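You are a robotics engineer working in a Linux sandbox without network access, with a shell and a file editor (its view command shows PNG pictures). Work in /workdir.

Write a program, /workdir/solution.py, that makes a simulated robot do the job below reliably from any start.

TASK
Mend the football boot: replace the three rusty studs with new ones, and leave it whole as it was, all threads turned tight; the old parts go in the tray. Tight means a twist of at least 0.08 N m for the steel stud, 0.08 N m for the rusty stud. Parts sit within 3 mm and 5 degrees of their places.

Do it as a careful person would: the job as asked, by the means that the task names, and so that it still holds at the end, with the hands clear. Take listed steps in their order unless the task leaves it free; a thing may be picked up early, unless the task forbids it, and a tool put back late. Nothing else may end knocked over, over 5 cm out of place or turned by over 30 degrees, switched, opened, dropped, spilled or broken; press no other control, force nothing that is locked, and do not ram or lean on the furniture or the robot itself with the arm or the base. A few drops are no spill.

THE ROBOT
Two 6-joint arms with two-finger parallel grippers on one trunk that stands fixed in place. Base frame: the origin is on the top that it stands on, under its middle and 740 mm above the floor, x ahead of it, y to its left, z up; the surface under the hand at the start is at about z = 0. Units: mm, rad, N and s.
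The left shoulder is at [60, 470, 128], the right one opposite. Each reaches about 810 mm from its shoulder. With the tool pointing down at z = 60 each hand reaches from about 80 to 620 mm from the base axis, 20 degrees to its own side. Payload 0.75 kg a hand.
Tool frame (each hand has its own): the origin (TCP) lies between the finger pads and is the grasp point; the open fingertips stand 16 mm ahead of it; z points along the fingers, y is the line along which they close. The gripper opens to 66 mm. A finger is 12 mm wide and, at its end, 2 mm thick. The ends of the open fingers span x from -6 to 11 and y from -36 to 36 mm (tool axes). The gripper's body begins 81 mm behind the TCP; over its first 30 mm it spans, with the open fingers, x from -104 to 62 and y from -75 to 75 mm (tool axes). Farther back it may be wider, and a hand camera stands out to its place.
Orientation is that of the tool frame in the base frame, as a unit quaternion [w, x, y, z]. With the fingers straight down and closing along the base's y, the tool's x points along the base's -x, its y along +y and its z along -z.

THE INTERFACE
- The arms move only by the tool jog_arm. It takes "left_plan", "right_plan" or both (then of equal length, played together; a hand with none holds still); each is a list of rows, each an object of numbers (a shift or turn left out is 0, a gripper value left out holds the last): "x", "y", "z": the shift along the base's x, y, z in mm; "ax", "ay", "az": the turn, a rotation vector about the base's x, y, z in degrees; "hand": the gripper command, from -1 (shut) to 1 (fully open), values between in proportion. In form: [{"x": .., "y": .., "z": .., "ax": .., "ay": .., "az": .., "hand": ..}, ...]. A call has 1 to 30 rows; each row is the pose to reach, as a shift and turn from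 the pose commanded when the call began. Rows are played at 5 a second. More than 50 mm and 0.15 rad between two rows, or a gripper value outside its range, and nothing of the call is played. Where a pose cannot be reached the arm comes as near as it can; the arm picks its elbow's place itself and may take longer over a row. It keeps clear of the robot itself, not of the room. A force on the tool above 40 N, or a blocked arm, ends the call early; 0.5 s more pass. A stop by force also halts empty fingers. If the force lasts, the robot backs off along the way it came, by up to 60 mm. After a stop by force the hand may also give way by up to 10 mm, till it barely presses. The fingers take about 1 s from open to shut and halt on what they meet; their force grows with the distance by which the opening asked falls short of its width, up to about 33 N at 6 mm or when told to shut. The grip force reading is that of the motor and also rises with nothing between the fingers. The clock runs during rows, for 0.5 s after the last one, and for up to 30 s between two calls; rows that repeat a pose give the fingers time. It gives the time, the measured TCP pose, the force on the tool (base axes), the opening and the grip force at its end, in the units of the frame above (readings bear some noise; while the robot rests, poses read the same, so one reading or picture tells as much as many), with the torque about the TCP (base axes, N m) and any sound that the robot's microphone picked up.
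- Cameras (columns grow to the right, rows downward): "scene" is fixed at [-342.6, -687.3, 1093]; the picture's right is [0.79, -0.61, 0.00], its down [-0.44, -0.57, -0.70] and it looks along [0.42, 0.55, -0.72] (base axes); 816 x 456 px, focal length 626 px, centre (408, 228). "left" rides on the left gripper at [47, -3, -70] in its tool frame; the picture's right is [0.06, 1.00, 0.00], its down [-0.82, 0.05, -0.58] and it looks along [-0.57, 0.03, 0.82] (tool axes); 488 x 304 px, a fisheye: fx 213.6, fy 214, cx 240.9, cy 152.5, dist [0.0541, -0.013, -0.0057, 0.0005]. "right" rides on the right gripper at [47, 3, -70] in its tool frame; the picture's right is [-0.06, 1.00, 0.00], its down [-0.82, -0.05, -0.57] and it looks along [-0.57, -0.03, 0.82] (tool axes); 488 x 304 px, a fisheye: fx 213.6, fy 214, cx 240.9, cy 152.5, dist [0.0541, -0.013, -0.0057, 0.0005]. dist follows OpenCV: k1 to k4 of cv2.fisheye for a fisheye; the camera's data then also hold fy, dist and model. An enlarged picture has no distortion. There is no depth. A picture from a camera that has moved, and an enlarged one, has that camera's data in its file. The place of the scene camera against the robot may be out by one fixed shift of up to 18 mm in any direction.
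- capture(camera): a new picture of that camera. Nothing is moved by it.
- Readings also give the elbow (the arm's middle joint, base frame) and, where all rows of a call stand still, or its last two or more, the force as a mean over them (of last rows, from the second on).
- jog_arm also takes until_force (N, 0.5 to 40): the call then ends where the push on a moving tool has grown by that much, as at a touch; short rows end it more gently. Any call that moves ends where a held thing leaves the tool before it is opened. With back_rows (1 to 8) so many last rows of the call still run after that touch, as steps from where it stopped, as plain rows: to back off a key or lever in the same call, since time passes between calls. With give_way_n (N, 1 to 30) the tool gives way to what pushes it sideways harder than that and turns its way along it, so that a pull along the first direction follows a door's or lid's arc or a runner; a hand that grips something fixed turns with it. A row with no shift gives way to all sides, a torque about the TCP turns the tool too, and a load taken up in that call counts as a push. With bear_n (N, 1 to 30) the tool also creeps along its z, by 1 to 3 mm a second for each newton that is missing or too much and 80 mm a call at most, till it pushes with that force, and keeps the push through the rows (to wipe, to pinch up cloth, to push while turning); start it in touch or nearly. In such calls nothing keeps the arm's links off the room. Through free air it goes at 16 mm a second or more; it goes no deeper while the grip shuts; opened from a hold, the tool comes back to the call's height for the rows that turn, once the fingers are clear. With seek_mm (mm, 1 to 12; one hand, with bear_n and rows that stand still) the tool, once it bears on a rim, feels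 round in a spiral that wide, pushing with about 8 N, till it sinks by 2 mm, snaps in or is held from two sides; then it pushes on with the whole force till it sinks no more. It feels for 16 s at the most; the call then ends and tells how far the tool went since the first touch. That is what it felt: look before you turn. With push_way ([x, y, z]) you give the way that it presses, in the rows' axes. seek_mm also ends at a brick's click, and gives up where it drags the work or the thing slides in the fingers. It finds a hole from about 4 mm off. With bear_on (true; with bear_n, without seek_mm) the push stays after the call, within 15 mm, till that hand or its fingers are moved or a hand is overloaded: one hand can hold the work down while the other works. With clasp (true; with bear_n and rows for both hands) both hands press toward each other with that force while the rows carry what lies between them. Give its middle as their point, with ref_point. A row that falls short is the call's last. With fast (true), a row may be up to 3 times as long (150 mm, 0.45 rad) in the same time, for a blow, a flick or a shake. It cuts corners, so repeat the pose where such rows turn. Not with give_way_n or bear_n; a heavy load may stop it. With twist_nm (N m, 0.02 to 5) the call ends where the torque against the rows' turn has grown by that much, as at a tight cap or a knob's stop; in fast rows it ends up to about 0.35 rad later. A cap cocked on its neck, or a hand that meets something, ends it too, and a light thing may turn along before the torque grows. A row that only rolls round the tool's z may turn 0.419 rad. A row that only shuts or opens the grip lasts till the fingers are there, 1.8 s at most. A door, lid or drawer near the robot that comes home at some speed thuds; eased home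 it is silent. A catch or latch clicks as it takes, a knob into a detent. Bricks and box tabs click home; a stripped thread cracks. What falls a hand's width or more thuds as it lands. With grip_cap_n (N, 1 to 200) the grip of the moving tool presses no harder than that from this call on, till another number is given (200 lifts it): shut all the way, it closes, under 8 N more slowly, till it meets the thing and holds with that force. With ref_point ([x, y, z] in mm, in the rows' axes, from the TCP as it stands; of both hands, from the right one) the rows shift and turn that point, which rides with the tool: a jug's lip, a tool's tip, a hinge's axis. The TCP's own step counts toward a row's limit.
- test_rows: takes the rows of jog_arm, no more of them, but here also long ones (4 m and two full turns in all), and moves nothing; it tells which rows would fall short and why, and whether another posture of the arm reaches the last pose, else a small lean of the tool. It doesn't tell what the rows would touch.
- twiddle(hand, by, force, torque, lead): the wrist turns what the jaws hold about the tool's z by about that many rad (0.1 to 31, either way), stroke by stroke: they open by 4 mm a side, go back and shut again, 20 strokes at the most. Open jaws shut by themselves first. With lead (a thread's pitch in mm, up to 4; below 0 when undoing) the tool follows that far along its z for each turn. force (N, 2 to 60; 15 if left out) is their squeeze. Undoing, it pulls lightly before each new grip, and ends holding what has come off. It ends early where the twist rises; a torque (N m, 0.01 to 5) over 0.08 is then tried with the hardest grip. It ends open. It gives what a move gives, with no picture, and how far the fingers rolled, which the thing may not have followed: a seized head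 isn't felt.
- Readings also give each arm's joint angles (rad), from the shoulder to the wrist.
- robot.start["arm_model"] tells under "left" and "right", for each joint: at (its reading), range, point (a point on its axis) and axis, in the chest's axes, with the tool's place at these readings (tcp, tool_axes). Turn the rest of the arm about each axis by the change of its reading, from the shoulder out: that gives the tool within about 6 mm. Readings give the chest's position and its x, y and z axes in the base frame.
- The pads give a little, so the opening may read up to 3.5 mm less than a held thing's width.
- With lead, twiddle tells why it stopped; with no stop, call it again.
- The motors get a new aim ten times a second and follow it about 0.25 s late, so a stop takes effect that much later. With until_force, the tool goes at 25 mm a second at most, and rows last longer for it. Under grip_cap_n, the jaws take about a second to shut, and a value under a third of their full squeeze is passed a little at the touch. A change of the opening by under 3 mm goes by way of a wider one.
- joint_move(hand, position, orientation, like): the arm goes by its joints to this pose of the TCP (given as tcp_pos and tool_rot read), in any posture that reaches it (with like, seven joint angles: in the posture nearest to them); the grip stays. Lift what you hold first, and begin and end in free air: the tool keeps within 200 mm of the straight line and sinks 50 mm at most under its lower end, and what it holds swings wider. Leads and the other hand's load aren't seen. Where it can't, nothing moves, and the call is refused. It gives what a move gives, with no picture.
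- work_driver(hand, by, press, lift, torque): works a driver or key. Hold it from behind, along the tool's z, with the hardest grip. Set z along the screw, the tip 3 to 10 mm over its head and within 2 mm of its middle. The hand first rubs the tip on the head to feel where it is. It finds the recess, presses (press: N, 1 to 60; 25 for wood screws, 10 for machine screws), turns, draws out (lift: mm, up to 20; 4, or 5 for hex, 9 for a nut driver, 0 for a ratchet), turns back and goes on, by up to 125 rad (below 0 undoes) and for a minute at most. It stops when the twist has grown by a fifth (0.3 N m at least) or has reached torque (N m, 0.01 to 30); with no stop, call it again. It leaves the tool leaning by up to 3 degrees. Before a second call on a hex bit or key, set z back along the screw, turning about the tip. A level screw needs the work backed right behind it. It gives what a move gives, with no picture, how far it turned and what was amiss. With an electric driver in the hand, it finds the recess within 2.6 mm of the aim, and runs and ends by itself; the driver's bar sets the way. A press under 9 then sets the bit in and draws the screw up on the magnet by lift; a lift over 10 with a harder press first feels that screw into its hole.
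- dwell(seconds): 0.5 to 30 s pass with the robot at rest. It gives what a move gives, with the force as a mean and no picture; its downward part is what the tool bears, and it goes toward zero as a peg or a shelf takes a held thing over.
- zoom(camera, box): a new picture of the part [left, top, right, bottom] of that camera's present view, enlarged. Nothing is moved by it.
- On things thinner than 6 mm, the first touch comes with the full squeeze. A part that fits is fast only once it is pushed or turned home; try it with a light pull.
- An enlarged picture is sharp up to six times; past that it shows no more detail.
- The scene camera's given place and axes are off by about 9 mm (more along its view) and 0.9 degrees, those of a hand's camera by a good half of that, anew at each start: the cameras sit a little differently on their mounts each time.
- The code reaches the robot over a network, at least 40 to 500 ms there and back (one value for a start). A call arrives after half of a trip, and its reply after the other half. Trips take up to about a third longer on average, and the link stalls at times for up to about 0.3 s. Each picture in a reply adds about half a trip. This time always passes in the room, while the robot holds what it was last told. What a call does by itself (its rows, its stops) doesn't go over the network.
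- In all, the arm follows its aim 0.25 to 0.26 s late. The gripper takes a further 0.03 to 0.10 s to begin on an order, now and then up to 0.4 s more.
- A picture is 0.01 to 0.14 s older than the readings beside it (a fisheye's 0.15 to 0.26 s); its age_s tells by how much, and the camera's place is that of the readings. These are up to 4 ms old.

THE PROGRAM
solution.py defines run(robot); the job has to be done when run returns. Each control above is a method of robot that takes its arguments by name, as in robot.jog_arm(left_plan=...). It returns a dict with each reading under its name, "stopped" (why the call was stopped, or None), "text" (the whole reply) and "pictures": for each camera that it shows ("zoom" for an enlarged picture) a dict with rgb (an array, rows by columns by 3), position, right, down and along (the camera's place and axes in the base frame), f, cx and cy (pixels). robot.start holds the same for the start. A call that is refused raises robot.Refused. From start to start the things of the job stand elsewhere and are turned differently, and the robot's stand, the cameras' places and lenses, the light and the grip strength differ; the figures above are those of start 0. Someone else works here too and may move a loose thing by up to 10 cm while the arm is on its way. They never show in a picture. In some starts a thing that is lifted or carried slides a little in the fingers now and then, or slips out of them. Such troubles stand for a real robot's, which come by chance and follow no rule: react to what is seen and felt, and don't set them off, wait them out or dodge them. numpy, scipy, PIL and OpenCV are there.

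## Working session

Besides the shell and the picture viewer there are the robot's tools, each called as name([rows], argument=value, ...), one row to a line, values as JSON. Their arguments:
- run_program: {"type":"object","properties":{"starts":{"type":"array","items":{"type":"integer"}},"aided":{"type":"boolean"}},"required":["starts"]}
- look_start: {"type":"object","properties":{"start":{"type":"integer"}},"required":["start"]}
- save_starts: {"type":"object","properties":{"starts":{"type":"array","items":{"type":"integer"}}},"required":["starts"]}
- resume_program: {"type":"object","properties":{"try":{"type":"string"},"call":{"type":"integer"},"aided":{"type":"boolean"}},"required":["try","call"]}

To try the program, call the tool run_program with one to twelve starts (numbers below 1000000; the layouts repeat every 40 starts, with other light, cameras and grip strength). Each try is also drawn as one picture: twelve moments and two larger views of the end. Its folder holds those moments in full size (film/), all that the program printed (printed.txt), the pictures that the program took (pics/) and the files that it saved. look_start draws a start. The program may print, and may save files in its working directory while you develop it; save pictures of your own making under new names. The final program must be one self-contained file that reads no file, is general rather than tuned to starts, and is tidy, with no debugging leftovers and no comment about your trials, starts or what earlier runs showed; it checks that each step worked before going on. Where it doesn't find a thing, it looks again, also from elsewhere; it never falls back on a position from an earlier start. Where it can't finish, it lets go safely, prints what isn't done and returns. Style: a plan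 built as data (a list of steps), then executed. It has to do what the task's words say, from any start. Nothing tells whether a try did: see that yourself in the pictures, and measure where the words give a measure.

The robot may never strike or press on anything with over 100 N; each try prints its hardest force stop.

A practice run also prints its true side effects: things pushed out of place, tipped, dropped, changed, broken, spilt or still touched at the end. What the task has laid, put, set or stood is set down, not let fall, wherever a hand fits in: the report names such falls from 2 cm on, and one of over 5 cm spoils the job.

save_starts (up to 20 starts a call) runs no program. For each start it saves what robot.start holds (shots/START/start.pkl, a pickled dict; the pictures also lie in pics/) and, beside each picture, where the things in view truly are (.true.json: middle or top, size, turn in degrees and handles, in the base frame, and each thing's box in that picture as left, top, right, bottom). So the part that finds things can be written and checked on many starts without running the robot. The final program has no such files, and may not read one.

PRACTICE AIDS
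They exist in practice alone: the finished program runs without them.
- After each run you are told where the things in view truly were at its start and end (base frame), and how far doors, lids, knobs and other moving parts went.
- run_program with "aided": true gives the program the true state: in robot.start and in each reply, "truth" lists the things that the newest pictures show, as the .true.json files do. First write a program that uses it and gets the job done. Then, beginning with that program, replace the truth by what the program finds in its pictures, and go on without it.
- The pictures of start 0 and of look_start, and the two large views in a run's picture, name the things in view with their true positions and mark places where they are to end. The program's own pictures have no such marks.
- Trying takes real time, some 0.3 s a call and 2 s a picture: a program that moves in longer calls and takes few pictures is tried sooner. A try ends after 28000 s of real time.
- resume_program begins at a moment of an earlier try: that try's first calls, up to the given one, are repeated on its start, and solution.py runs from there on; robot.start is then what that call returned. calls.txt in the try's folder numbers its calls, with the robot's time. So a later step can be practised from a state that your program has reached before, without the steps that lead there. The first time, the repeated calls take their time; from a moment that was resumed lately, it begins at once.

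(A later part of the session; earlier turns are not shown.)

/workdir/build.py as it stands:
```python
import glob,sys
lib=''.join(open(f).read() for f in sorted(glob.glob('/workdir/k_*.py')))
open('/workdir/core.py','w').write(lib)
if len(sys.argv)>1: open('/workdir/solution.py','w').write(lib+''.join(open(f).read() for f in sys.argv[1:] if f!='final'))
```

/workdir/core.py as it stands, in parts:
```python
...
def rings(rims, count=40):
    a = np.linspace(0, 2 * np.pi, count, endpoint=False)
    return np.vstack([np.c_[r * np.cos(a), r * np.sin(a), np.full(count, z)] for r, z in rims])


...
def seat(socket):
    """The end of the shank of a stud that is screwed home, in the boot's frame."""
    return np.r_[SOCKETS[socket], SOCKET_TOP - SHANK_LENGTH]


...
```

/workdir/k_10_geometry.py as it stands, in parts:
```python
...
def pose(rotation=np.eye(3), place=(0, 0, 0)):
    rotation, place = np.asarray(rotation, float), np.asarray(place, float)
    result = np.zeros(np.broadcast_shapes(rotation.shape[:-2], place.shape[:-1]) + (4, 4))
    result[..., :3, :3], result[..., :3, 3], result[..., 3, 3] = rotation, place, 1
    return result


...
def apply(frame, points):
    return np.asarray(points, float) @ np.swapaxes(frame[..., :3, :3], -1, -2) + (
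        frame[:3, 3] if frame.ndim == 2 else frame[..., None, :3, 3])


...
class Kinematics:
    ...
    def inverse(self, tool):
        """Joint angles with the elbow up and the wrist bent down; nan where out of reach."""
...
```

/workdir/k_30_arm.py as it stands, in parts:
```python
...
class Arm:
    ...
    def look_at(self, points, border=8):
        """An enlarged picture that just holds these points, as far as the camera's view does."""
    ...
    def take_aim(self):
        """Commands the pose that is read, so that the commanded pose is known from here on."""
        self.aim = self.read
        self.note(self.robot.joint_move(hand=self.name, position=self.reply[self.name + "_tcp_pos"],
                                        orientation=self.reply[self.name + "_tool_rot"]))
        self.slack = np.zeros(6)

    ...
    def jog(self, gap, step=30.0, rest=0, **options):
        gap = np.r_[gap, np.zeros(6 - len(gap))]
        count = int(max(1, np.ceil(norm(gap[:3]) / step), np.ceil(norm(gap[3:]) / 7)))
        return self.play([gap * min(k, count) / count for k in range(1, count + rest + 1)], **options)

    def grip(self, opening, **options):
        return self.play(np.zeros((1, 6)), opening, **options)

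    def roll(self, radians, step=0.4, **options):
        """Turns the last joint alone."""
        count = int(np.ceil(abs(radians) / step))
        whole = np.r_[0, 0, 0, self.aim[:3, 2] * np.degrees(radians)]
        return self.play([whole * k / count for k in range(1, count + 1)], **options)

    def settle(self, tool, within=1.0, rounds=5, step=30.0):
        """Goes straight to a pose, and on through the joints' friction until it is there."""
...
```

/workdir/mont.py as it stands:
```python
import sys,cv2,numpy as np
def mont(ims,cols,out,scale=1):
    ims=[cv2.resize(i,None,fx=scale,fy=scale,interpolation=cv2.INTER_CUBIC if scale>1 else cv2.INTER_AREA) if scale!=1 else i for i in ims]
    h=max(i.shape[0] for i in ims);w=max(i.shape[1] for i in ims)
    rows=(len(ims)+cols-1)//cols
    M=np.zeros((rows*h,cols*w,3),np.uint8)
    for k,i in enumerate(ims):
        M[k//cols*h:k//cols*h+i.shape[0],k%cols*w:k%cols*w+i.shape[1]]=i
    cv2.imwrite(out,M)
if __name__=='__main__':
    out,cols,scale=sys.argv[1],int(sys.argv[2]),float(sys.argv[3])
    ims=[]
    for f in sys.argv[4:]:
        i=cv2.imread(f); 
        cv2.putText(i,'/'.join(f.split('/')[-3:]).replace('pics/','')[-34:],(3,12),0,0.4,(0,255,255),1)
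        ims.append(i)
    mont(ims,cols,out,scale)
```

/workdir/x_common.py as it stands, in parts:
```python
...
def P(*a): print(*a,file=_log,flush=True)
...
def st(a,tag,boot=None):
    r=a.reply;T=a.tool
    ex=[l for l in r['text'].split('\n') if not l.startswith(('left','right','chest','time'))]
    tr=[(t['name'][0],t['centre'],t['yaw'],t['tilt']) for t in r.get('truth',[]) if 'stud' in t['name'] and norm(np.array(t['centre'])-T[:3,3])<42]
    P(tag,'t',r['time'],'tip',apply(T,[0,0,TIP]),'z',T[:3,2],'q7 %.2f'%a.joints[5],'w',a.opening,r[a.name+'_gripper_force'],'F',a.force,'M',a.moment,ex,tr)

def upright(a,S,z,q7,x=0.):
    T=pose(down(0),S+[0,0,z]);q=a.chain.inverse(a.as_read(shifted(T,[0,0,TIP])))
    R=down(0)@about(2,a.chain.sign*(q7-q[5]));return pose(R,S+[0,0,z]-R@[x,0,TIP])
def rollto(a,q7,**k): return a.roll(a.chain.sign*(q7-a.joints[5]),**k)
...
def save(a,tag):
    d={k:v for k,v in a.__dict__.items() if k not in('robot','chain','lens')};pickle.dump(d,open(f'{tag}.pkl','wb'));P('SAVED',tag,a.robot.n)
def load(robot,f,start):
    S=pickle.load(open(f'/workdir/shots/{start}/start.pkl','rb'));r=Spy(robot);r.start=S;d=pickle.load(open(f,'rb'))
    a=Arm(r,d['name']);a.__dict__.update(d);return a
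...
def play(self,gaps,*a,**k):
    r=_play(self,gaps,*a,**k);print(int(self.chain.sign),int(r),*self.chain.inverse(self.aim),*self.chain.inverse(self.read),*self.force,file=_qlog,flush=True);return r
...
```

```bash
cd /workdir && cut -c1-250 runs/013_start6/log.txt
```

```text
True [-2.31  1.32 -3.19 -0.47 -0.04 -0.08]
fix [-5.83  0.48 -0.19  1.96  3.35  1.03] 0.89 [0.85 0.35 0.43 0.15 0.37 0.08] left [ 0.   -0.06 -0.03  0.04  0.01  0.  ]
fix [ 0.19 -1.05  1.43 -0.19  0.83  0.39] 0.9 [0.8  0.53 0.44 0.27 0.43 0.13] left [ 0.1  -0.46  0.75 -0.05  0.38  0.21]
fix [-0.34 -1.13 -0.32  0.08 -0.18 -0.91] 0.89 [0.55 0.22 0.34 0.13 0.33 0.07] left [-0.19 -0.56 -0.07  0.02 -0.07 -0.68]
[-1.4  -0.4   0.53  4.32 -0.24 -1.61 -0.09  0.04  0.01  0.22  0.26 -0.01 -0.21 -1.65 -0.07]
fix [-0.18 -0.6  -0.15 -0.2  -0.13 -0.09] 0.9 [0.63 0.5  0.35 0.46 0.55 0.39] left [-0.02 -0.06 -0.01 -0.03 -0.01 -0.01]
settled 1 t 24.8 tip [ 267.26 -129.81  160.36] z [-0.  0. -1.] q7 2.81 w 31.7 0.0 F [1.3 0.8 0.8] M [-0.04  0.02  0.03] [] [('r', [267.0, -130.0, 164.0], -90.0, 0)]
shut t 25.8 tip [ 266.8  -129.65  159.62] z [ 0.  0. -1.] q7 2.81 w 17.6 33.1 F [-0.1  1.1  5.8] M [-0.03  0.15  0.01] [] [('r', [267.0, -130.0, 164.0], -90.0, 0)]
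turned t 29.1 tip [ 267.11 -129.87  160.14] z [ 0.    0.01 -1.  ] q7 -2.78 w 17.6 33.1 F [0.  1.9 6.5] M [ 0.01  0.11 -0.02] [] [('r', [267.0, -130.0, 165.0], -130.0, 0)]
settled 4 t 36.5 tip [ 266.52 -129.98  159.26] z [-0. -0. -1.] q7 2.81 w 32.4 0.1 F [1.1 1.  0.3] M [-0.07  0.05 -0.01] [] [('r', [267.0, -130.0, 165.0], -130.0, 0)]
shut t 37.6 tip [ 266.59 -129.9   159.31] z [-0.01  0.   -1.  ] q7 2.81 w 17.4 32.4 F [-0.4  0.6 -0.5] M [-0.01 -0.04  0.01] [] [('r', [267.0, -130.0, 165.0], -130.0, 0)]
turned t 41.0 tip [ 267.06 -129.9   159.96] z [ 0.  0. -1.] q7 -2.79 w 17.4 33.4 F [ 0.3  0.5 -0.5] M [-0.14  0.04 -0.02] [] [('r', [267.0, -130.0, 166.0], -170.0, 0)]
settled 0 t 45.3 tip [ 267.06 -129.26  160.89] z [-0.  0. -1.] q7 2.79 w 32.8 0.1 F [0.3 1.3 0. ] M [-0.07  0.01  0.  ] [] [('r', [267.0, -130.0, 166.0], -170.0, 0)]
shut t 46.4 tip [ 266.9  -129.    160.95] z [ 0.  0. -1.] q7 2.80 w 17.3 33.1 F [0.  2.5 0. ] M [-0.04  0.03  0.03] [] [('r', [267.0, -130.0, 166.0], -171.0, 0)]
turned t 49.8 tip [ 267.52 -129.51  161.26] z [ 0.    0.01 -1.  ] q7 -2.79 w 17.3 32.9 F [0.  2.2 2. ] M [0.   0.05 0.  ] [] [('r', [267.0, -130.0, 166.0], 149.0, 0)]
settled 1 t 54.9 tip [ 266.86 -130.13  161.83] z [-0.  0. -1.] q7 2.81 w 32.2 0.0 F [-1.2 -1.5  0.2] M [ 0.1  -0.02  0.01] [] [('r', [267.0, -130.0, 166.0], 150.0, 0)]
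shut t 55.8 tip [ 266.43 -130.68  161.81] z [-0. -0. -1.] q7 2.81 w 17.7 32.8 F [-2.  -2.1 -0.4] M [ 0.12 -0.02  0.  ] [] [('r', [267.0, -130.0, 166.0], 149.0, 0)]
turned t 59.2 tip [ 266.54 -130.46  162.51] z [ 0. -0. -1.] q7 -2.78 w 17.7 32.8 F [-1.4 -2.6  5.4] M [ 0.13 -0.01 -0.01] [] [('r', [267.0, -130.0, 167.0], 110.0, 0)]
settled 4 t 66.5 tip [ 267.33 -130.96  161.79] z [-0.01 -0.01 -1.  ] q7 2.80 w 32.6 0.1 F [ 0.4  1.4 -0.8] M [-0.08  0.02 -0.02] [] [('r', [267.0, -130.0, 167.0], 110.0, 0)]
shut t 67.6 tip [ 266.45 -130.76  162.08] z [-0.01 -0.   -1.  ] q7 2.80 w 17.6 32.8 F [-0.7 -0.2  0.6] M [-0.02  0.05  0.02] [] [('r', [267.0, -130.0, 167.0], 110.0, 0)]
turned t 71.0 tip [ 266.51 -130.47  162.57] z [-0.  0. -1.] q7 -2.78 w 17.6 32.7 F [-1.1  0.5  1.4] M [ 0.06  0.14 -0.03] [] [('r', [267.0, -130.0, 168.0], 70.0, 0)]
settled 4 t 78.3 tip [ 266.39 -130.93  162.51] z [-0.   -0.01 -1.  ] q7 2.81 w 32.6 0.0 F [-2.  -1.6  0. ] M [-0.09  0.    0.  ] [] [('r', [267.0, -130.0, 168.0], 70.0, 0)]
shut t 79.3 tip [ 266.49 -130.4   162.04] z [-0. -0. -1.] q7 2.81 w 17.4 32.8 F [-3.4 -4.4  0.4] M [-0.02 -0.06 -0.04] [] [('r', [267.0, -130.0, 168.0], 70.0, 0)]
turned t 82.6 tip [ 266.48 -130.36  162.7 ] z [-0.  0. -1.] q7 -2.79 w 17.4 32.9 F [-3.1 -4.4  2.5] M [-0.12 -0.07 -0.02] [] [('r', [267.0, -130.0, 168.0], 30.0, 0)]
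settled 4 t 90.1 tip [ 268.28 -130.1   163.33] z [-0.  0. -1.] q7 2.81 w 32.4 0.2 F [ 0.9  1.7 -0.5] M [ 0.07 -0.01  0.01] [] [('r', [267.0, -130.0, 169.0], 30.0, 0)]
shut t 91.2 tip [ 266.47 -130.84  163.36] z [-0.01 -0.   -1.  ] q7 2.81 w 17.3 32.7 F [-0.1  0.8 -0.3] M [ 0.04 -0.05 -0.04] [] [('r', [267.0, -130.0, 169.0], 30.0, 0)]
turned t 94.6 tip [ 266.65 -130.34  164.21] z [ 0. -0. -1.] q7 -2.79 w 17.3 33.0 F [-0.8  0.3  0.1] M [-0.01  0.04  0.  ] [] [('r', [267.0, -130.0, 169.0], -10.0, 0)]
pull t 96.3 tip [ 266.48 -131.02  172.3 ] z [-0.   -0.01 -1.  ] q7 -2.79 w 17.3 32.8 F [ 1.2 -0.9 -1.7] M [ 0.1   0.   -0.06] [] [('r', [267.0, -130.0, 177.0], -10.0, 1)]
up t 102.0 tip [ 268.84 -128.26  194.47] z [ 0.  0. -1.] q7 -0.00 w 17.3 32.6 F [1.9 4.1 1.6] M [-0.1   0.01  0.02] [] [('r', [269.0, -128.0, 199.0], -170.0, 1)]
SAVED held 72
```

```bash
cd /workdir && cat > x_2.py <<'E'
def run(robot):
    a=load(robot,'/workdir/runs/013_start6/held.pkl',6);boot=pose(place=[240,-35,0]);S=apply(boot,seat(1))
    for dx,dy in ((0,0),(1.5,0),(3,0),(0,2.5),(-4.5,0),(0,-6)):
        a.settle(upright(a,S+[dx,dy,0],19,0),.8,step=10);st(a,'above %g %g'%(dx,dy))
        a.jog([0,0,-4],step=2);st(a,' d4')
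        a.jog([0,0,-4],step=2);st(a,' d8')
        a.jog([0,0,-3],step=2);st(a,' d11')
        a.jog([0,0,-3],step=2);st(a,' d14')
        a.look_at(S+rings([[20,0],[20,30]]))
        a.jog([0,0,18],step=4);st(a,' up')
E
python3 build.py x_common.py x_2.py
```

```text
(no output)
```

resume_program(try="013_start6", call=72, aided=true)

```text
start 6: the program ran to its end; ended at 156 s after 63 calls; force stops 0; side effects: rusty stud is still touched; picture: runs/014_start6/film.png
truly, at the start (base frame, mm): steel stud middle [219.0, 60.0, 164.0], turned -90.0 degrees; steel stud middle [178.0, -231.0, 13.0], turned -108.0 degrees; steel stud middle [151.0, -32.0, 13.0], turned 135.0 degrees; steel stud middle [268.0, -75.0, 164.0], turned -90.0 degrees; steel stud middle [218.0, -130.0, 164.0], turned -90.0 degrees; steel stud middle [134.0, -183.0, 13.0], turned -170.0 degrees; rusty stud middle [261.0, 60.0, 164.0], turned -90.0 degrees; rusty stud middle [213.0, -75.0, 164.0], turned -90.0 degrees; rusty stud middle [267.0, -130.0, 164.0], turned -90.0 degrees; scrap tray top [302.0, 175.0, 4.0], turned 6.0 degrees; tray middle [302.0, 175.0, 14.0], turned 6.0 degrees; leaflet middle [491.0, -173.0, 133.0], turned -108.0 degrees
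truly, at the end (base frame, mm): steel stud middle [219.0, 60.0, 164.0], turned -90.0 degrees; steel stud middle [178.0, -231.0, 13.0], turned -108.0 degrees; steel stud middle [151.0, -32.0, 13.0], turned 135.0 degrees; steel stud middle [268.0, -75.0, 164.0], turned -90.0 degrees; steel stud middle [218.0, -130.0, 164.0], turned -90.0 degrees; steel stud middle [134.0, -183.0, 13.0], turned -170.0 degrees; rusty stud middle [261.0, 60.0, 164.0], turned -90.0 degrees; rusty stud middle [213.0, -75.0, 164.0], turned -90.0 degrees; rusty stud middle [266.0, -140.0, 177.0], turned -172.0 degrees; scrap tray top [302.0, 175.0, 4.0], turned 6.0 degrees; leaflet middle [491.0, -173.0, 133.0], turned -108.0 degrees; tray middle [302.0, 175.0, 14.0], turned 6.0 degrees
```

```bash
cd /workdir && cut -c1-250 runs/014_start6/log.txt; python3 mont.py v/a.png 3 0.8 runs/014_start6/pics/*zoom.png
```

```text
above 0 0 t 105.9 tip [ 266.53 -131.12  168.62] z [-0. -0. -1.] q7 -0.00 w 17.3 32.6 F [-1.3 -1.6 -1.9] M [ 0.07 -0.06  0.02] [] [('r', [267.0, -131.0, 174.0], -171.0, 1)]
 d4 t 106.8 tip [ 267.49 -129.85  166.71] z [-0. -0. -1.] q7 -0.00 w 17.3 32.6 F [-1.  -0.9  0.8] M [-0.12  0.01 -0.04] [] [('r', [268.0, -129.0, 172.0], -171.0, 1)]
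 d8 t 107.8 tip [ 267.99 -128.69  164.62] z [ 0.  0. -1.] q7 -0.00 w 17.3 33.3 F [0.6 0.8 0.9] M [-0.09  0.03  0.01] [] [('r', [268.0, -128.0, 170.0], -171.0, 1)]
 d11 t 108.7 tip [ 268.41 -128.44  163.8 ] z [ 0.  0. -1.] q7 0.00 w 17.3 33.4 F [-0.7 -2.3  8.8] M [-0.11  0.06 -0.01] [] [('r', [269.0, -128.0, 169.0], -171.0, 1)]
 d14 t 109.7 tip [ 268.2  -128.45  163.68] z [ 0.01  0.01 -1.  ] q7 0.00 w 17.4 33.7 F [-0.9 -1.  12.9] M [-0.17  0.11 -0.02] [] [('r', [269.0, -128.0, 169.0], -171.0, 1)]
 up t 111.3 tip [ 266.78 -130.42  167.9 ] z [-0.01 -0.01 -1.  ] q7 0.00 w 17.4 33.4 F [-1.8 -2.4 -2.4] M [ 0.08 -0.01 -0.03] [] [('r', [267.0, -130.0, 174.0], -170.0, 0)]
above 1.5 0 t 115.2 tip [ 269.33 -129.43  168.01] z [-0. -0. -1.] q7 -0.00 w 17.4 33.2 F [1.4 3.7 0.9] M [-0.03 -0.04  0.  ] [] [('r', [269.0, -130.0, 174.0], -170.0, 0)]
 d4 t 116.2 tip [ 266.73 -129.54  165.07] z [-0.01 -0.   -1.  ] q7 -0.00 w 17.3 33.3 F [2.5 4.3 0.9] M [-0.04  0.07  0.03] [] [('r', [267.0, -130.0, 171.0], -171.0, 1)]
 d8 t 117.2 tip [ 267.02 -129.21  163.25] z [-0.  0. -1.] q7 -0.00 w 17.3 32.9 F [1.1 3.4 4.4] M [-0.15  0.03 -0.02] [] [('r', [267.0, -130.0, 169.0], -171.0, 1)]
 d11 t 118.1 tip [ 267.08 -129.21  163.35] z [ 0.    0.01 -1.  ] q7 -0.00 w 17.3 32.8 F [1.2 2.1 7. ] M [-0.1   0.07  0.03] [] [('r', [267.0, -130.0, 169.0], -171.0, 1)]
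 d14 t 119.1 tip [ 267.07 -129.22  163.33] z [ 0.01  0.02 -1.  ] q7 -0.00 w 17.3 32.8 F [-0.5  0.3  8.6] M [-0.19  0.08  0.04] [] [('r', [267.0, -130.0, 169.0], -171.0, 1)]
 up t 120.7 tip [ 266.25 -131.82  172.9 ] z [-0.  0. -1.] q7 -0.00 w 17.3 32.8 F [-2.2 -2.2 -1.7] M [ 0.07 -0.06  0.  ] [] [('r', [266.0, -132.0, 179.0], -171.0, 1)]
above 3 0 t 122.2 tip [ 270.05 -129.75  170.62] z [-0.  0. -1.] q7 -0.01 w 17.3 33.4 F [-0.7 -2.6 -1.3] M [ 0.   -0.06  0.  ] [] [('r', [270.0, -130.0, 176.0], -172.0, 1)]
 d4 t 123.2 tip [ 271.01 -128.24  168.04] z [-0.  0. -1.] q7 -0.00 w 17.3 33.4 F [-1.2 -2.5  0. ] M [-0.08  0.   -0.01] [] [('r', [271.0, -129.0, 174.0], -172.0, 1)]
 d8 t 124.2 tip [ 272.55 -126.23  167.16] z [ 0.    0.01 -1.  ] q7 -0.00 w 17.3 32.8 F [ 0.2 -0.4  0.2] M [ 0.    0.01 -0.02] [] [('r', [272.0, -127.0, 173.0], -172.0, 1)]
 d11 t 125.2 tip [ 272.65 -126.7   164.33] z [ 0.01  0.01 -1.  ] q7 0.00 w 17.3 32.9 F [0.5 1.2 5. ] M [-0.03  0.07 -0.01] [] [('r', [272.0, -127.0, 170.0], -172.0, 1)]
 d14 t 126.1 tip [ 272.7  -126.46  164.23] z [ 0.01  0.01 -1.  ] q7 0.01 w 17.3 32.8 F [ 0.3  0.7 11. ] M [-0.13  0.1   0.01] [] [('r', [273.0, -127.0, 170.0], -172.0, 1)]
 up t 127.8 tip [ 271.29 -128.24  173.73] z [-0.  0. -1.] q7 0.01 w 17.3 33.3 F [-2.5 -2.8 -2.7] M [ 0.09 -0.01  0.01] [] [('r', [271.0, -129.0, 179.0], -172.0, 1)]
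above 0 2.5 t 131.5 tip [ 267.46 -127.76  168.1 ] z [-0. -0. -1.] q7 -0.00 w 17.3 32.7 F [1.1 1.7 0.2] M [-0.09  0.01 -0.03] [] [('r', [267.0, -128.0, 174.0], -171.0, 0)]
 d4 t 132.5 tip [ 268.9  -125.84  167.62] z [ 0.    0.01 -1.  ] q7 -0.00 w 17.3 32.7 F [1.9 2.8 1.5] M [-0.05  0.    0.01] [] [('r', [269.0, -126.0, 173.0], -171.0, 1)]
 d8 t 133.4 tip [ 268.59 -125.98  164.32] z [ 0.    0.01 -1.  ] q7 -0.00 w 17.3 32.9 F [1.4 2.4 1.6] M [-0.09  0.03  0.  ] [] [('r', [268.0, -127.0, 170.0], -171.0, 1)]
 d11 t 134.4 tip [ 268.59 -125.98  164.2 ] z [ 0.01  0.01 -1.  ] q7 -0.00 w 17.3 33.0 F [2.4 3.3 6.2] M [-0.06  0.04  0.  ] [] [('r', [268.0, -127.0, 170.0], -171.0, 1)]
 d14 t 135.4 tip [ 268.64 -125.84  164.19] z [ 0.01  0.02 -1.  ] q7 -0.00 w 17.3 32.6 F [ 0.4  1.2 10. ] M [-0.13  0.06 -0.01] [] [('r', [268.0, -126.0, 170.0], -171.0, 2)]
 up t 137.0 tip [ 267.45 -129.15  172.7 ] z [ 0.  0. -1.] q7 -0.00 w 17.3 32.8 F [-1.3 -1.8 -2.3] M [ 0.05 -0.1  -0.02] [] [('r', [267.0, -131.0, 178.0], -171.0, 0)]
above -4.5 0 t 140.8 tip [ 263.15 -131.33  168.4 ] z [-0.01 -0.01 -1.  ] q7 -0.01 w 17.3 32.9 F [ 0.4  0.1 -0.2] M [ 0.04 -0.05  0.05] [] [('r', [262.0, -133.0, 174.0], -171.0, 1)]
 d4 t 141.7 tip [ 263.84 -130.47  166.4 ] z [-0. -0. -1.] q7 -0.01 w 17.3 33.0 F [1.8 1.7 1. ] M [-0.09  0.08  0.  ] [] [('r', [263.0, -132.0, 172.0], -171.0, 0)]
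 d8 t 142.7 tip [ 264.   -129.65  164.3 ] z [ 0.  0. -1.] q7 -0.00 w 17.3 32.6 F [1.2 1.8 6.2] M [-0.07  0.09  0.  ] [] [('r', [263.0, -131.0, 170.0], -171.0, 0)]
 d11 t 143.6 tip [ 264.08 -129.5   164.27] z [ 0.    0.01 -1.  ] q7 -0.00 w 17.3 33.4 F [0.6 0.8 7.3] M [-0.06  0.09 -0.04] [] [('r', [263.0, -131.0, 170.0], -171.0, 1)]
 d14 t 144.6 tip [ 264.16 -129.37  164.28] z [ 0.01  0.01 -1.  ] q7 0.00 w 17.3 33.2 F [ 1.7  1.  11.2] M [-0.13  0.13 -0.01] [] [('r', [263.0, -131.0, 170.0], -171.0, 1)]
 up t 146.2 tip [ 262.18 -131.89  172.88] z [-0. -0. -1.] q7 0.00 w 17.3 32.6 F [-0.7 -2.4 -2. ] M [ 0.06 -0.01 -0.01] [] [('r', [261.0, -133.0, 179.0], -171.0, 0)]
above 0 -6 t 150.1 tip [ 267.77 -136.57  168.46] z [-0. -0. -1.] q7 0.00 w 17.3 32.8 F [ 1.9  2.6 -0.2] M [-0.05  0.05 -0.01] [] [('r', [267.0, -138.0, 174.0], -172.0, 0)]
 d4 t 151.1 tip [ 268.27 -135.96  165.84] z [ 0.  0. -1.] q7 0.00 w 17.3 32.9 F [1.9 3.  0.9] M [-0.05  0.04  0.  ] [] [('r', [267.0, -138.0, 172.0], -172.0, 0)]
 d8 t 152.0 tip [ 268.26 -135.93  164.07] z [ 0.  0. -1.] q7 0.00 w 17.3 33.4 F [0.5 1.9 2.9] M [-0.11  0.07  0.  ] [] [('r', [267.0, -137.0, 170.0], -172.0, 0)]
 d11 t 153.0 tip [ 268.34 -135.88  164.04] z [ 0.01  0.01 -1.  ] q7 0.00 w 17.3 32.1 F [0.3 0.7 8.2] M [-0.14  0.07 -0.02] [] [('r', [267.0, -137.0, 170.0], -172.0, 1)]
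 d14 t 153.9 tip [ 268.41 -135.6   164.04] z [ 0.01  0.01 -1.  ] q7 0.00 w 17.3 32.8 F [-0.4 -0.5 11.5] M [-0.15  0.08  0.01] [] [('r', [268.0, -137.0, 170.0], -172.0, 1)]
 up t 155.6 tip [ 266.42 -138.67  171.42] z [-0.   -0.01 -1.  ] q7 0.00 w 17.3 33.0 F [-1.1 -1.8 -0.9] M [ 0.05 -0.04  0.03] [] [('r', [266.0, -140.0, 177.0], -172.0, 0)]
```

View /workdir/v/a.png

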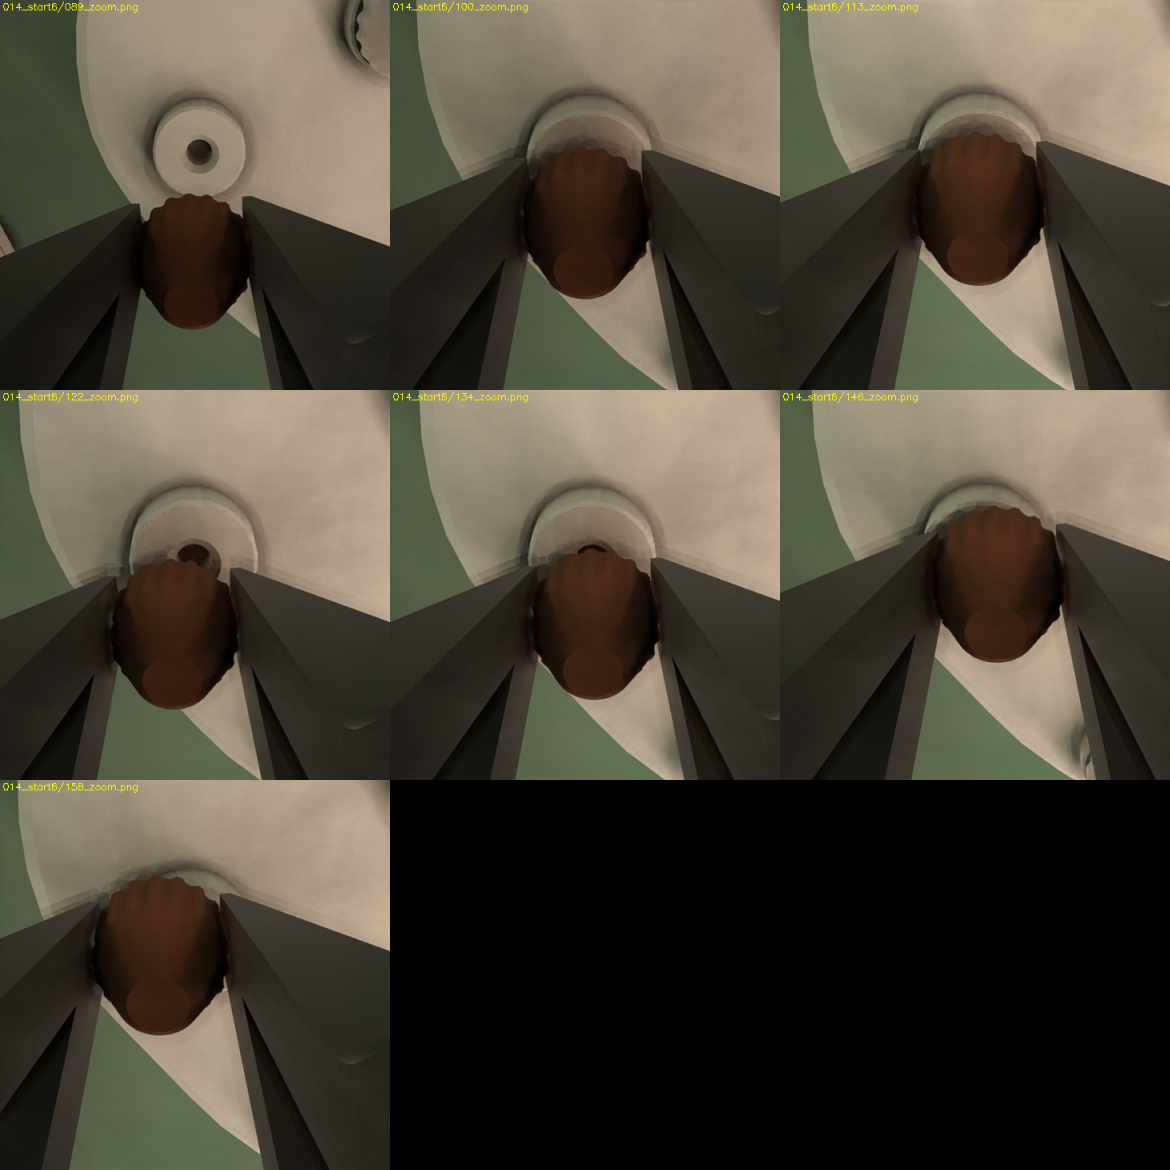

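```bash
cd /workdir && cat > x_2.py <<'E'
def run(robot):
    a=load(robot,'/workdir/runs/013_start6/held.pkl',6);boot=pose(place=[240,-35,0]);S=apply(boot,seat(1))
    for dx,dy in ((0,0),(3,0),(0,3),(-3,-3),(2,-2)):
        a.settle(upright(a,S+[dx,dy,0],19,0),.8,step=10)
        a.settle(upright(a,S+[dx,dy,0],14,0),.8,step=10,rounds=2);st(a,'above %g %g'%(dx,dy))
        a.play(np.zeros((3,6)),bear_n=5,seek_mm=5);st(a,' seek');P(a.reply['text'][:400])
        a.jog([0,0,14],step=4);a.take_aim();st(a,' up')
    a.settle(upright(a,S,19,0),.8,step=10);rollto(a,-2.8)
    a.settle(upright(a,S,19,-2.8),.8,step=10)
    a.settle(upright(a,S,14,-2.8),.8,step=10,rounds=2);st(a,'above')
    a.jog([0,0,-5],step=2);st(a,' down')
    for i in range(9):
        a.roll(5.6,twist_nm=.15);st(a,'turned')
        if a.reply['stopped']: break
        a.grip(32);rollto(a,-2.8)
        a.settle(upright(a,S,max(9,13-i*.71),-2.8),1,step=10,rounds=3);a.grip(0);st(a,'shut')
    save(a,'tight')
    for i in range(6):
        a.roll(.03);st(a,'more')
E
python3 build.py x_common.py x_2.py
```

```text
(no output)
```

resume_program(try="013_start6", call=72, aided=true)

```text
start 6: the program ran to its end; ended at 304 s after 101 calls; force stops 0; side effects: rusty stud is still touched; picture: runs/015_start6/film.png
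truly, at the start (base frame, mm): steel stud middle [219.0, 60.0, 164.0], turned -90.0 degrees; steel stud middle [178.0, -231.0, 13.0], turned -108.0 degrees; steel stud middle [151.0, -32.0, 13.0], turned 135.0 degrees; steel stud middle [268.0, -75.0, 164.0], turned -90.0 degrees; steel stud middle [218.0, -130.0, 164.0], turned -90.0 degrees; steel stud middle [134.0, -183.0, 13.0], turned -170.0 degrees; rusty stud middle [261.0, 60.0, 164.0], turned -90.0 degrees; rusty stud middle [213.0, -75.0, 164.0], turned -90.0 degrees; rusty stud middle [267.0, -130.0, 164.0], turned -90.0 degrees; scrap tray top [302.0, 175.0, 4.0], turned 6.0 degrees; tray middle [302.0, 175.0, 14.0], turned 6.0 degrees; leaflet middle [491.0, -173.0, 133.0], turned -108.0 degrees
truly, at the end (base frame, mm): steel stud middle [219.0, 60.0, 164.0], turned -90.0 degrees; steel stud middle [178.0, -231.0, 13.0], turned -108.0 degrees; steel stud middle [151.0, -32.0, 13.0], turned 135.0 degrees; steel stud middle [268.0, -75.0, 164.0], turned -90.0 degrees; steel stud middle [218.0, -130.0, 164.0], turned -90.0 degrees; steel stud middle [134.0, -183.0, 13.0], turned -170.0 degrees; rusty stud middle [261.0, 60.0, 164.0], turned -90.0 degrees; rusty stud middle [213.0, -75.0, 164.0], turned -90.0 degrees; rusty stud middle [267.0, -130.0, 164.0], turned -21.0 degrees; scrap tray top [302.0, 175.0, 4.0], turned 6.0 degrees; leaflet middle [491.0, -173.0, 133.0], turned -108.0 degrees; tray middle [302.0, 175.0, 14.0], turned 6.0 degrees
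```

```bash
cd /workdir && cut -c1-420 runs/015_start6/log.txt | grep -v '^left\|^right\|^time'
```

```text
above 0 0 t 105.3 tip [ 266.74 -130.27  164.71] z [ 0.  0. -1.] q7 -0.01 w 17.4 32.9 F [-0.1 -1.5  1.1] M [-0.1   0.05 -0.02] [] [('r', [267.0, -130.0, 170.0], -171.0, 1)]
 seek t 122.5 tip [ 266.52 -130.41  163.31] z [-0.    0.01 -1.  ] q7 -0.02 w 17.4 33.1 F [ 3.8 11.   5. ] M [-0.11 -0.03 -0.05] ['the right tool went since the first touch: [0.1, 0.0, -0.3]'] [('r', [267.0, -130.0, 169.0], -173.0, 0)]
 up t 124.6 tip [ 269.27 -141.29  164.38] z [-0.02 -0.03 -1.  ] q7 -0.03 w 17.4 33.2 F [0.3 0.6 2.6] M [-0.02  0.01 -0.04] [] [('r', [270.0, -141.0, 170.0], -174.0, 2)]
above 3 0 t 130.5 tip [ 266.6  -130.82  164.77] z [-0.01 -0.   -1.  ] q7 -0.01 w 17.4 32.8 F [-1.9 -1.1 -1.6] M [ 0.07 -0.04 -0.03] [] [('r', [267.0, -130.0, 171.0], -175.0, 1)]
 seek t 148.0 tip [ 266.85 -130.23  162.89] z [ 0.  0. -1.] q7 0.00 w 17.4 33.2 F [1.2 3.8 7.3] M [-0.25 -0.01 -0.03] ['the right tool went since the first touch: [-0.1, 0.1, -0.3]'] [('r', [267.0, -130.0, 169.0], -176.0, 0)]
 up t 150.2 tip [ 267.26 -136.01  165.54] z [-0.01 -0.02 -1.  ] q7 -0.01 w 17.4 32.7 F [-0.4  0.5 -0.6] M [ 0.01  0.   -0.03] [] [('r', [268.0, -136.0, 171.0], -176.0, 2)]
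above 0 3 t 155.7 tip [ 266.37 -131.    163.37] z [-0.01 -0.02 -1.  ] q7 -0.00 w 17.4 33.6 F [ -5.1 -10.    5.1] M [-0.15  0.15  0.01] [] [('r', [267.0, -130.0, 169.0], -176.0, 1)]
 seek t 172.6 tip [ 266.16 -130.83  163.28] z [ 0.02  0.01 -1.  ] q7 0.01 w 17.4 32.8 F [-2.2 -9.4  9.5] M [-0.08  0.02  0.01] ['the right tool went since the first touch: [-0.6, -0.3, -0.1]'] [('r', [267.0, -130.0, 169.0], -176.0, 1)]
 up t 174.7 tip [ 261.91 -126.27  167.45] z [ 0.01  0.   -1.  ] q7 0.01 w 17.4 32.6 F [0.2 1.1 1.5] M [0.01 0.03 0.  ] [] [('r', [263.0, -125.0, 173.0], -175.0, 0)]
above -3 -3 t 180.1 tip [ 265.56 -132.4   163.26] z [ 0. -0. -1.] q7 -0.00 w 17.5 33.2 F [1.9 1.7 5.1] M [-0.22 -0.06 -0.06] [] [('r', [267.0, -130.0, 169.0], -176.0, 0)]
 seek t 196.9 tip [ 265.27 -132.49  162.43] z [ 0.    0.03 -1.  ] q7 -0.05 w 17.5 33.2 F [0.5 9.6 0.8] M [ 0.06 -0.13 -0.02] ['the right tool went since the first touch: [0.1, -0.5, -0.5]'] [('r', [267.0, -130.0, 169.0], -174.0, 0)]
 up t 199.0 tip [ 274.65 -144.34  167.51] z [-0.01 -0.   -1.  ] q7 -0.05 w 17.5 33.7 F [-0.1  0.8  1. ] M [-0.03  0.01 -0.01] [] [('r', [276.0, -142.0, 174.0], -176.0, 2)]
above 2 -2 t 204.7 tip [ 268.96 -132.49  163.53] z [-0. -0. -1.] q7 -0.01 w 17.5 33.5 F [1.  2.6 6.4] M [ 0.11 -0.1   0.04] [] [('r', [271.0, -130.0, 170.0], -177.0, 1)]
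 seek t 221.4 tip [ 265.54 -132.15  162.31] z [-0.01 -0.02 -1.  ] q7 -0.01 w 17.5 33.3 F [0.9 5.1 6.7] M [-0.18 -0.02 -0.01] ['the right tool went since the first touch: [-3.2, 0.6, -1.2]'] [('r', [267.0, -130.0, 169.0], -177.0, 0)]
 up t 223.6 tip [ 267.47 -139.    165.63] z [-0.03 -0.05 -1.  ] q7 -0.01 w 17.5 33.3 F [0.6 1.2 1.4] M [-0.02  0.02  0.02] [] [('r', [269.0, -137.0, 172.0], -177.0, 2)]
above t 234.9 tip [ 268.56 -128.8   163.36] z [ 0.01 -0.   -1.  ] q7 -2.79 w 17.5 33.0 F [0.3 2.2 0.9] M [-0.08  0.06  0.  ] [] [('r', [267.0, -130.0, 170.0], -17.0, 1)]
 down t 236.0 tip [ 268.51 -128.84  162.16] z [ 0.01  0.   -1.  ] q7 -2.79 w 17.5 33.0 F [0.2 1.3 8. ] M [-0.07  0.09  0.01] [] [('r', [267.0, -130.0, 169.0], -17.0, 1)]
turned t 239.5 tip [ 266.78 -128.47  161.57] z [ 0.01  0.   -1.  ] q7 2.80 w 17.5 33.3 F [0.3 1.9 2. ] M [-0.09  0.21  0.02] [] [('r', [267.0, -130.0, 168.0], 23.0, 0)]
shut t 247.4 tip [ 268.77 -128.43  162.2 ] z [ 0.  0. -1.] q7 -2.80 w 17.2 32.9 F [0.6 2.2 0.1] M [-0.07  0.   -0.01] [] [('r', [267.0, -130.0, 168.0], 23.0, 0)]
turned t 250.7 tip [ 267.07 -127.44  161.61] z [ 0.  0. -1.] q7 2.79 w 17.8 33.2 F [2.4 5.8 0.1] M [-0.02  0.1   0.02] [] [('r', [267.0, -130.0, 168.0], 65.0, 0)]
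shut t 258.7 tip [ 266.18 -130.41  162.37] z [-0. -0. -1.] q7 -2.79 w 17.3 33.3 F [-0.5 -1.5  1.3] M [-0.04 -0.02  0.01] [] [('r', [267.0, -130.0, 168.0], 64.0, 0)]
turned t 262.0 tip [ 266.5  -130.35  161.83] z [-0.01 -0.   -1.  ] q7 2.80 w 17.3 32.9 F [ 0.7 -0.7 -2.4] M [ 0.08 -0.05  0.02] [] [('r', [267.0, -130.0, 167.0], 104.0, 0)]
shut t 267.3 tip [ 267.61 -129.56  162.6 ] z [-0.  0. -1.] q7 -2.79 w 17.1 33.1 F [ 0.3 -0.4 -0.5] M [ 0.05 -0.1  -0.02] [] [('r', [267.0, -130.0, 167.0], 104.0, 0)]
turned t 270.6 tip [ 266.67 -129.24  161.91] z [-0.01 -0.   -1.  ] q7 2.79 w 17.1 33.1 F [ 0.8  0.2 -1.8] M [-0.04  0.    0.  ] [] [('r', [267.0, -130.0, 166.0], 144.0, 0)]
shut t 277.8 tip [ 267.14 -130.06  161.14] z [-0. -0. -1.] q7 -2.79 w 17.4 33.1 F [2.5 3.3 1.2] M [ 0.    0.   -0.01] [] [('r', [267.0, -130.0, 166.0], 143.0, 0)]
turned t 281.2 tip [ 266.44 -129.9   160.49] z [-0.01 -0.01 -1.  ] q7 2.79 w 17.4 33.0 F [ 2.5  3.3 -0.2] M [ 0.07  0.19 -0.01] [] [('r', [267.0, -130.0, 166.0], -177.0, 0)]
shut t 287.3 tip [ 266.81 -129.97  160.26] z [-0. -0. -1.] q7 -2.81 w 17.4 33.4 F [0.6 0.6 0.3] M [-0.02 -0.01  0.02] [] [('r', [267.0, -130.0, 166.0], -177.0, 0)]
turned t 290.6 tip [ 266.65 -130.1   159.79] z [-0.01 -0.   -1.  ] q7 2.78 w 17.4 33.2 F [0.1 0.6 0.3] M [0.01 0.17 0.  ] [] [('r', [267.0, -130.0, 165.0], -137.0, 0)]
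shut t 295.9 tip [ 267.45 -129.64  159.66] z [-0. -0. -1.] q7 -2.80 w 17.3 33.4 F [1.1 2.6 0.4] M [-0.02  0.02  0.01] [] [('r', [267.0, -130.0, 165.0], -137.0, 0)]
turned t 299.1 tip [ 265.46 -129.27  159.31] z [-0.01 -0.01 -1.  ] q7 1.89 w 17.3 32.6 F [-0.6 -0.2  2.7] M [ 0.18 -0.04 -0.02] ['stopped in row 14 (right hand): the torque grew by the amount asked; the commanded pose is now the measured one'] [('r', [267.0, -130.0, 164.0], -12.0, 0)]
SAVED tight 95
more t 299.9 tip [ 265.46 -129.27  159.32] z [-0.01 -0.01 -1.  ] q7 1.89 w 17.3 32.7 F [-0.5  0.7 -0.2] M [ 0.06 -0.04  0.1 ] [] [('r', [267.0, -130.0, 164.0], -13.0, 0)]
more t 300.6 tip [ 265.47 -129.16  159.32] z [-0.01 -0.01 -1.  ] q7 1.91 w 17.3 33.0 F [0.4 1.4 0.5] M [ 0.07 -0.08  0.09] [] [('r', [267.0, -130.0, 164.0], -14.0, 0)]
more t 301.4 tip [ 265.47 -129.14  159.32] z [-0.01 -0.01 -1.  ] q7 1.94 w 17.3 32.6 F [1.5 0.  0.1] M [ 0.04 -0.08  0.07] [] [('r', [267.0, -130.0, 164.0], -16.0, 0)]
more t 302.1 tip [ 265.58 -129.18  159.29] z [-0.01 -0.01 -1.  ] q7 1.97 w 17.3 33.2 F [ 1.3  1.8 -0.1] M [ 0.01 -0.06  0.11] [] [('r', [267.0, -130.0, 164.0], -17.0, 0)]
more t 302.9 tip [ 265.57 -129.13  159.32] z [-0.01 -0.01 -1.  ] q7 2.00 w 17.3 32.9 F [ 0.5  1.5 -0.6] M [ 0.   -0.03  0.1 ] [] [('r', [267.0, -130.0, 164.0], -19.0, 0)]
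more t 303.9 tip [ 265.56 -129.04  159.33] z [-0.01 -0.01 -1.  ] q7 2.03 w 17.3 32.6 F [0.6 1.  1.4] M [ 0.   -0.03  0.11] [] [('r', [267.0, -130.0, 164.0], -21.0, 0)]
```

```bash
cd /workdir && tail -8 runs/015_start6/calls.txt; cat > x_2.py <<'E'
def run(robot):
    a=load(robot,'/workdir/runs/015_start6/tight.pkl',6);boot=pose(place=[240,-35,0]);S=apply(boot,seat(1))
    a.grip(32);rollto(a,-2.8)
    a.settle(upright(a,S,9,-2.8),1,step=10,rounds=3);a.grip(0);st(a,'shut')
    for i in range(34):
        a.roll(.1 if i<24 else .3);st(a,'more %.3f'%(a.chain.inverse(a.aim)[5]-a.chain.inverse(a.read)[5]))
E
python3 build.py x_common.py x_2.py
```

```text
166 295.9 s jog_arm
167 299.1 s jog_arm
168 299.9 s jog_arm
169 300.6 s jog_arm
170 301.4 s jog_arm
171 302.1 s jog_arm
172 302.9 s jog_arm
173 303.9 s jog_arm
```

resume_program(try="015_start6", call=167, aided=true)

```text
start 6: the program ran to its end; ended at 324 s after 40 calls; force stops 0; side effects: rusty stud is still touched; picture: runs/016_start6/film.png
truly, at the start (base frame, mm): steel stud middle [219.0, 60.0, 164.0], turned -90.0 degrees; steel stud middle [178.0, -231.0, 13.0], turned -108.0 degrees; steel stud middle [151.0, -32.0, 13.0], turned 135.0 degrees; steel stud middle [268.0, -75.0, 164.0], turned -90.0 degrees; steel stud middle [218.0, -130.0, 164.0], turned -90.0 degrees; steel stud middle [134.0, -183.0, 13.0], turned -170.0 degrees; rusty stud middle [261.0, 60.0, 164.0], turned -90.0 degrees; rusty stud middle [213.0, -75.0, 164.0], turned -90.0 degrees; rusty stud middle [267.0, -130.0, 164.0], turned -90.0 degrees; scrap tray top [302.0, 175.0, 4.0], turned 6.0 degrees; tray middle [302.0, 175.0, 14.0], turned 6.0 degrees; leaflet middle [491.0, -173.0, 133.0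], turned -108.0 degrees
truly, at the end (base frame, mm): steel stud middle [219.0, 60.0, 164.0], turned -90.0 degrees; steel stud middle [178.0, -231.0, 13.0], turned -108.0 degrees; steel stud middle [151.0, -32.0, 13.0], turned 135.0 degrees; steel stud middle [268.0, -75.0, 164.0], turned -90.0 degrees; steel stud middle [218.0, -130.0, 164.0], turned -90.0 degrees; steel stud middle [134.0, -183.0, 13.0], turned -170.0 degrees; rusty stud middle [261.0, 60.0, 164.0], turned -90.0 degrees; rusty stud middle [213.0, -75.0, 164.0], turned -90.0 degrees; rusty stud middle [267.0, -130.0, 165.0], turned 111.0 degrees; scrap tray top [302.0, 175.0, 4.0], turned 6.0 degrees; leaflet middle [491.0, -173.0, 133.0], turned -108.0 degrees; tray middle [302.0, 175.0, 14.0], turned 6.0 degrees
```

```bash
cd /workdir && sed 's/tip.*q7/q7/' runs/016_start6/log.txt | cut -c1-250
```

```text
shut t 297.4 q7 -2.80 w 20.9 33.3 F [-2.  -1.5 -3. ] M [ 0.17 -0.08  0.02] [] [('r', [267.0, -130.0, 164.0], 2.0, 0)]
more 0.435 t 298.2 q7 -2.79 w 21.0 33.0 F [ 0.9 -0.7 -0.5] M [0.   0.14 0.75] [] [('r', [267.0, -130.0, 164.0], 2.0, 0)]
more 0.427 t 298.9 q7 -2.68 w 20.9 33.1 F [-0.1 -3.5 -3.2] M [0.12 0.13 0.65] [] [('r', [267.0, -130.0, 164.0], 2.0, 0)]
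more 0.413 t 299.7 q7 -2.57 w 20.4 32.8 F [-0.4 -3.9 -5.4] M [0.09 0.09 0.55] [] [('r', [267.0, -130.0, 164.0], 2.0, 0)]
more 0.402 t 300.4 q7 -2.45 w 20.3 33.1 F [-1.3 -2.1 -3.5] M [0.07 0.1  0.47] [] [('r', [267.0, -130.0, 164.0], 2.0, 0)]
more 0.440 t 301.2 q7 -2.39 w 20.1 33.2 F [-0.4 -2.2 -5.3] M [0.18 0.11 0.74] [] [('r', [267.0, -130.0, 164.0], 2.0, 0)]
more 0.470 t 301.9 q7 -2.32 w 20.4 33.4 F [ 2.7 -1.4 -7.1] M [0.06 0.05 0.96] [] [('r', [267.0, -130.0, 164.0], 2.0, 0)]
more 0.446 t 302.7 q7 -2.20 w 20.3 32.8 F [ 2.4  0.3 -6.4] M [ 0.16 -0.03  0.81] [] [('r', [267.0, -130.0, 164.0], 2.0, 0)]
more 0.439 t 303.4 q7 -2.09 w 20.7 33.4 F [ 2.9  1.3 -1.4] M [-0.15  0.01  0.71] [] [('r', [267.0, -130.0, 164.0], 2.0, 0)]
more 0.413 t 304.2 q7 -1.97 w 20.0 33.1 F [ 2.4  1.5 -5. ] M [ 0.06 -0.19  0.53] [] [('r', [267.0, -130.0, 164.0], 2.0, 0)]
more 0.430 t 304.9 q7 -1.88 w 19.7 33.3 F [ 1.5 -2.  -6.5] M [ 0.26 -0.2   0.61] [] [('r', [267.0, -130.0, 164.0], 2.0, 0)]
more 0.446 t 305.7 q7 -1.80 w 19.6 32.7 F [ 4.3 -1.  -7. ] M [ 0.14 -0.1   0.69] [] [('r', [267.0, -130.0, 164.0], 2.0, 0)]
more 0.383 t 306.7 q7 -1.64 w 18.1 33.0 F [ 0.2 -4.8 -4.9] M [ 0.16 -0.21  0.21] [] [('r', [267.0, -130.0, 164.0], 2.0, 0)]
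more 0.395 t 307.4 q7 -1.55 w 17.1 33.0 F [-0.3 -6.1 -6.8] M [ 0.3  -0.36  0.32] [] [('r', [267.0, -130.0, 164.0], 2.0, 0)]
more 0.390 t 308.2 q7 -1.44 w 16.2 32.0 F [-1.  -6.1  0.5] M [ 0.26 -0.34  0.06] [] [('r', [267.0, -130.0, 164.0], 2.0, 0)]
more 0.000 t 309.1 q7 -1.39 w 0.0 23.1 F [-0.4 -0.7  1.2] M [ 0.    0.01 -0.01] ['stopped in row 1 (right hand): the held thing left the tool; the commanded pose is now the measured one'] [('r', [267.0, -130.0, 164.0], 32.0, 0)]
more 0.010 t 309.8 q7 -1.30 w 0.0 22.5 F [0.4 0.3 1.2] M [-0.02  0.04  0.04] [] [('r', [267.0, -130.0, 164.0], 32.0, 0)]
more 0.009 t 310.6 q7 -1.20 w 0.0 22.8 F [-0.7  0.1  0. ] M [ 0.07 -0.03  0.01] [] [('r', [267.0, -130.0, 164.0], 32.0, 0)]
more 0.013 t 311.3 q7 -1.10 w 0.0 22.7 F [ 0.2 -0.9  0.2] M [ 0.05 -0.04  0.02] [] [('r', [267.0, -130.0, 164.0], 32.0, 0)]
more 0.013 t 312.1 q7 -1.01 w 0.0 22.3 F [-0.3 -2.1  1.5] M [ 0.04 -0.06  0.05] [] [('r', [267.0, -130.0, 164.0], 32.0, 0)]
more 0.007 t 312.8 q7 -0.90 w 0.0 22.3 F [-1.  -4.1  0.7] M [ 0.11 -0.01  0.02] [] [('r', [267.0, -130.0, 164.0], 32.0, 0)]
more 0.015 t 313.6 q7 -0.81 w 0.0 22.6 F [-1.6 -5.2  3.5] M [ 0.13 -0.05  0.08] [] [('r', [267.0, -130.0, 164.0], 33.0, 0)]
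more 0.009 t 314.4 q7 -0.70 w 0.0 22.2 F [ 1.1 -3.1  1.2] M [0.01 0.05 0.  ] [] [('r', [267.0, -130.0, 164.0], 35.0, 0)]
more 0.005 t 315.1 q7 -0.60 w 0.0 23.1 F [-0.8 -2.9 -0.5] M [ 0.05 -0.05  0.04] [] [('r', [267.0, -130.0, 164.0], 35.0, 0)]
more -0.001 t 315.9 q7 -0.49 w 0.0 22.4 F [-0.1 -3.3  0. ] M [-0.02 -0.01  0.04] [] [('r', [267.0, -130.0, 164.0], 35.0, 0)]
more -0.003 t 316.6 q7 -0.19 w 0.0 22.8 F [-1.6 -3.9 -1.6] M [ 0.08 -0.02 -0.03] [] [('r', [267.0, -130.0, 164.0], 35.0, 0)]
more -0.002 t 317.4 q7 0.11 w 0.0 23.2 F [-2.1 -2.9 -1.8] M [ 0.06 -0.03  0.01] [] [('r', [267.0, -130.0, 164.0], 35.0, 0)]
more 0.003 t 318.1 q7 0.41 w 0.0 23.0 F [-2.5 -4.1 -1.5] M [ 0.04 -0.07 -0.02] [] [('r', [267.0, -130.0, 164.0], 35.0, 0)]
more 0.012 t 318.9 q7 0.70 w 0.0 22.4 F [-3.9 -6.8  0.2] M [ 0.08 -0.01  0.1 ] [] [('r', [267.0, -130.0, 164.0], 35.0, 0)]
more 0.020 t 319.6 q7 0.99 w 0.0 22.1 F [ -8.  -14.3   1.7] M [ 0.15 -0.07  0.22] [] [('r', [267.0, -130.0, 164.0], 35.0, 0)]
more 0.047 t 320.4 q7 1.26 w 0.0 22.2 F [-11.5 -18.9   3.8] M [ 0.21 -0.13  0.38] [] [('r', [267.0, -130.0, 164.0], 35.0, 0)]
more 0.070 t 321.1 q7 1.54 w 0.0 22.0 F [-17.6 -28.1   8.4] M [ 0.28 -0.3   0.59] [] [('r', [267.0, -130.0, 164.0], 35.0, 1)]
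more 0.013 t 321.9 q7 1.89 w 0.0 22.6 F [-0.8 -3.1 -1.7] M [ 0.06  0.09 -0.03] [] [('r', [267.0, -130.0, 164.0], 86.0, 0)]
more 0.020 t 322.7 q7 2.19 w 0.0 22.9 F [ 0.3 -4.1  0.4] M [-0.08 -0.02  0.02] [] [('r', [267.0, -130.0, 164.0], 100.0, 0)]
more 0.017 t 323.6 q7 2.49 w 0.0 23.3 F [ 0.9 -2.6 -0.7] M [-0.04  0.02 -0.01] [] [('r', [267.0, -130.0, 165.0], 111.0, 0)]
```

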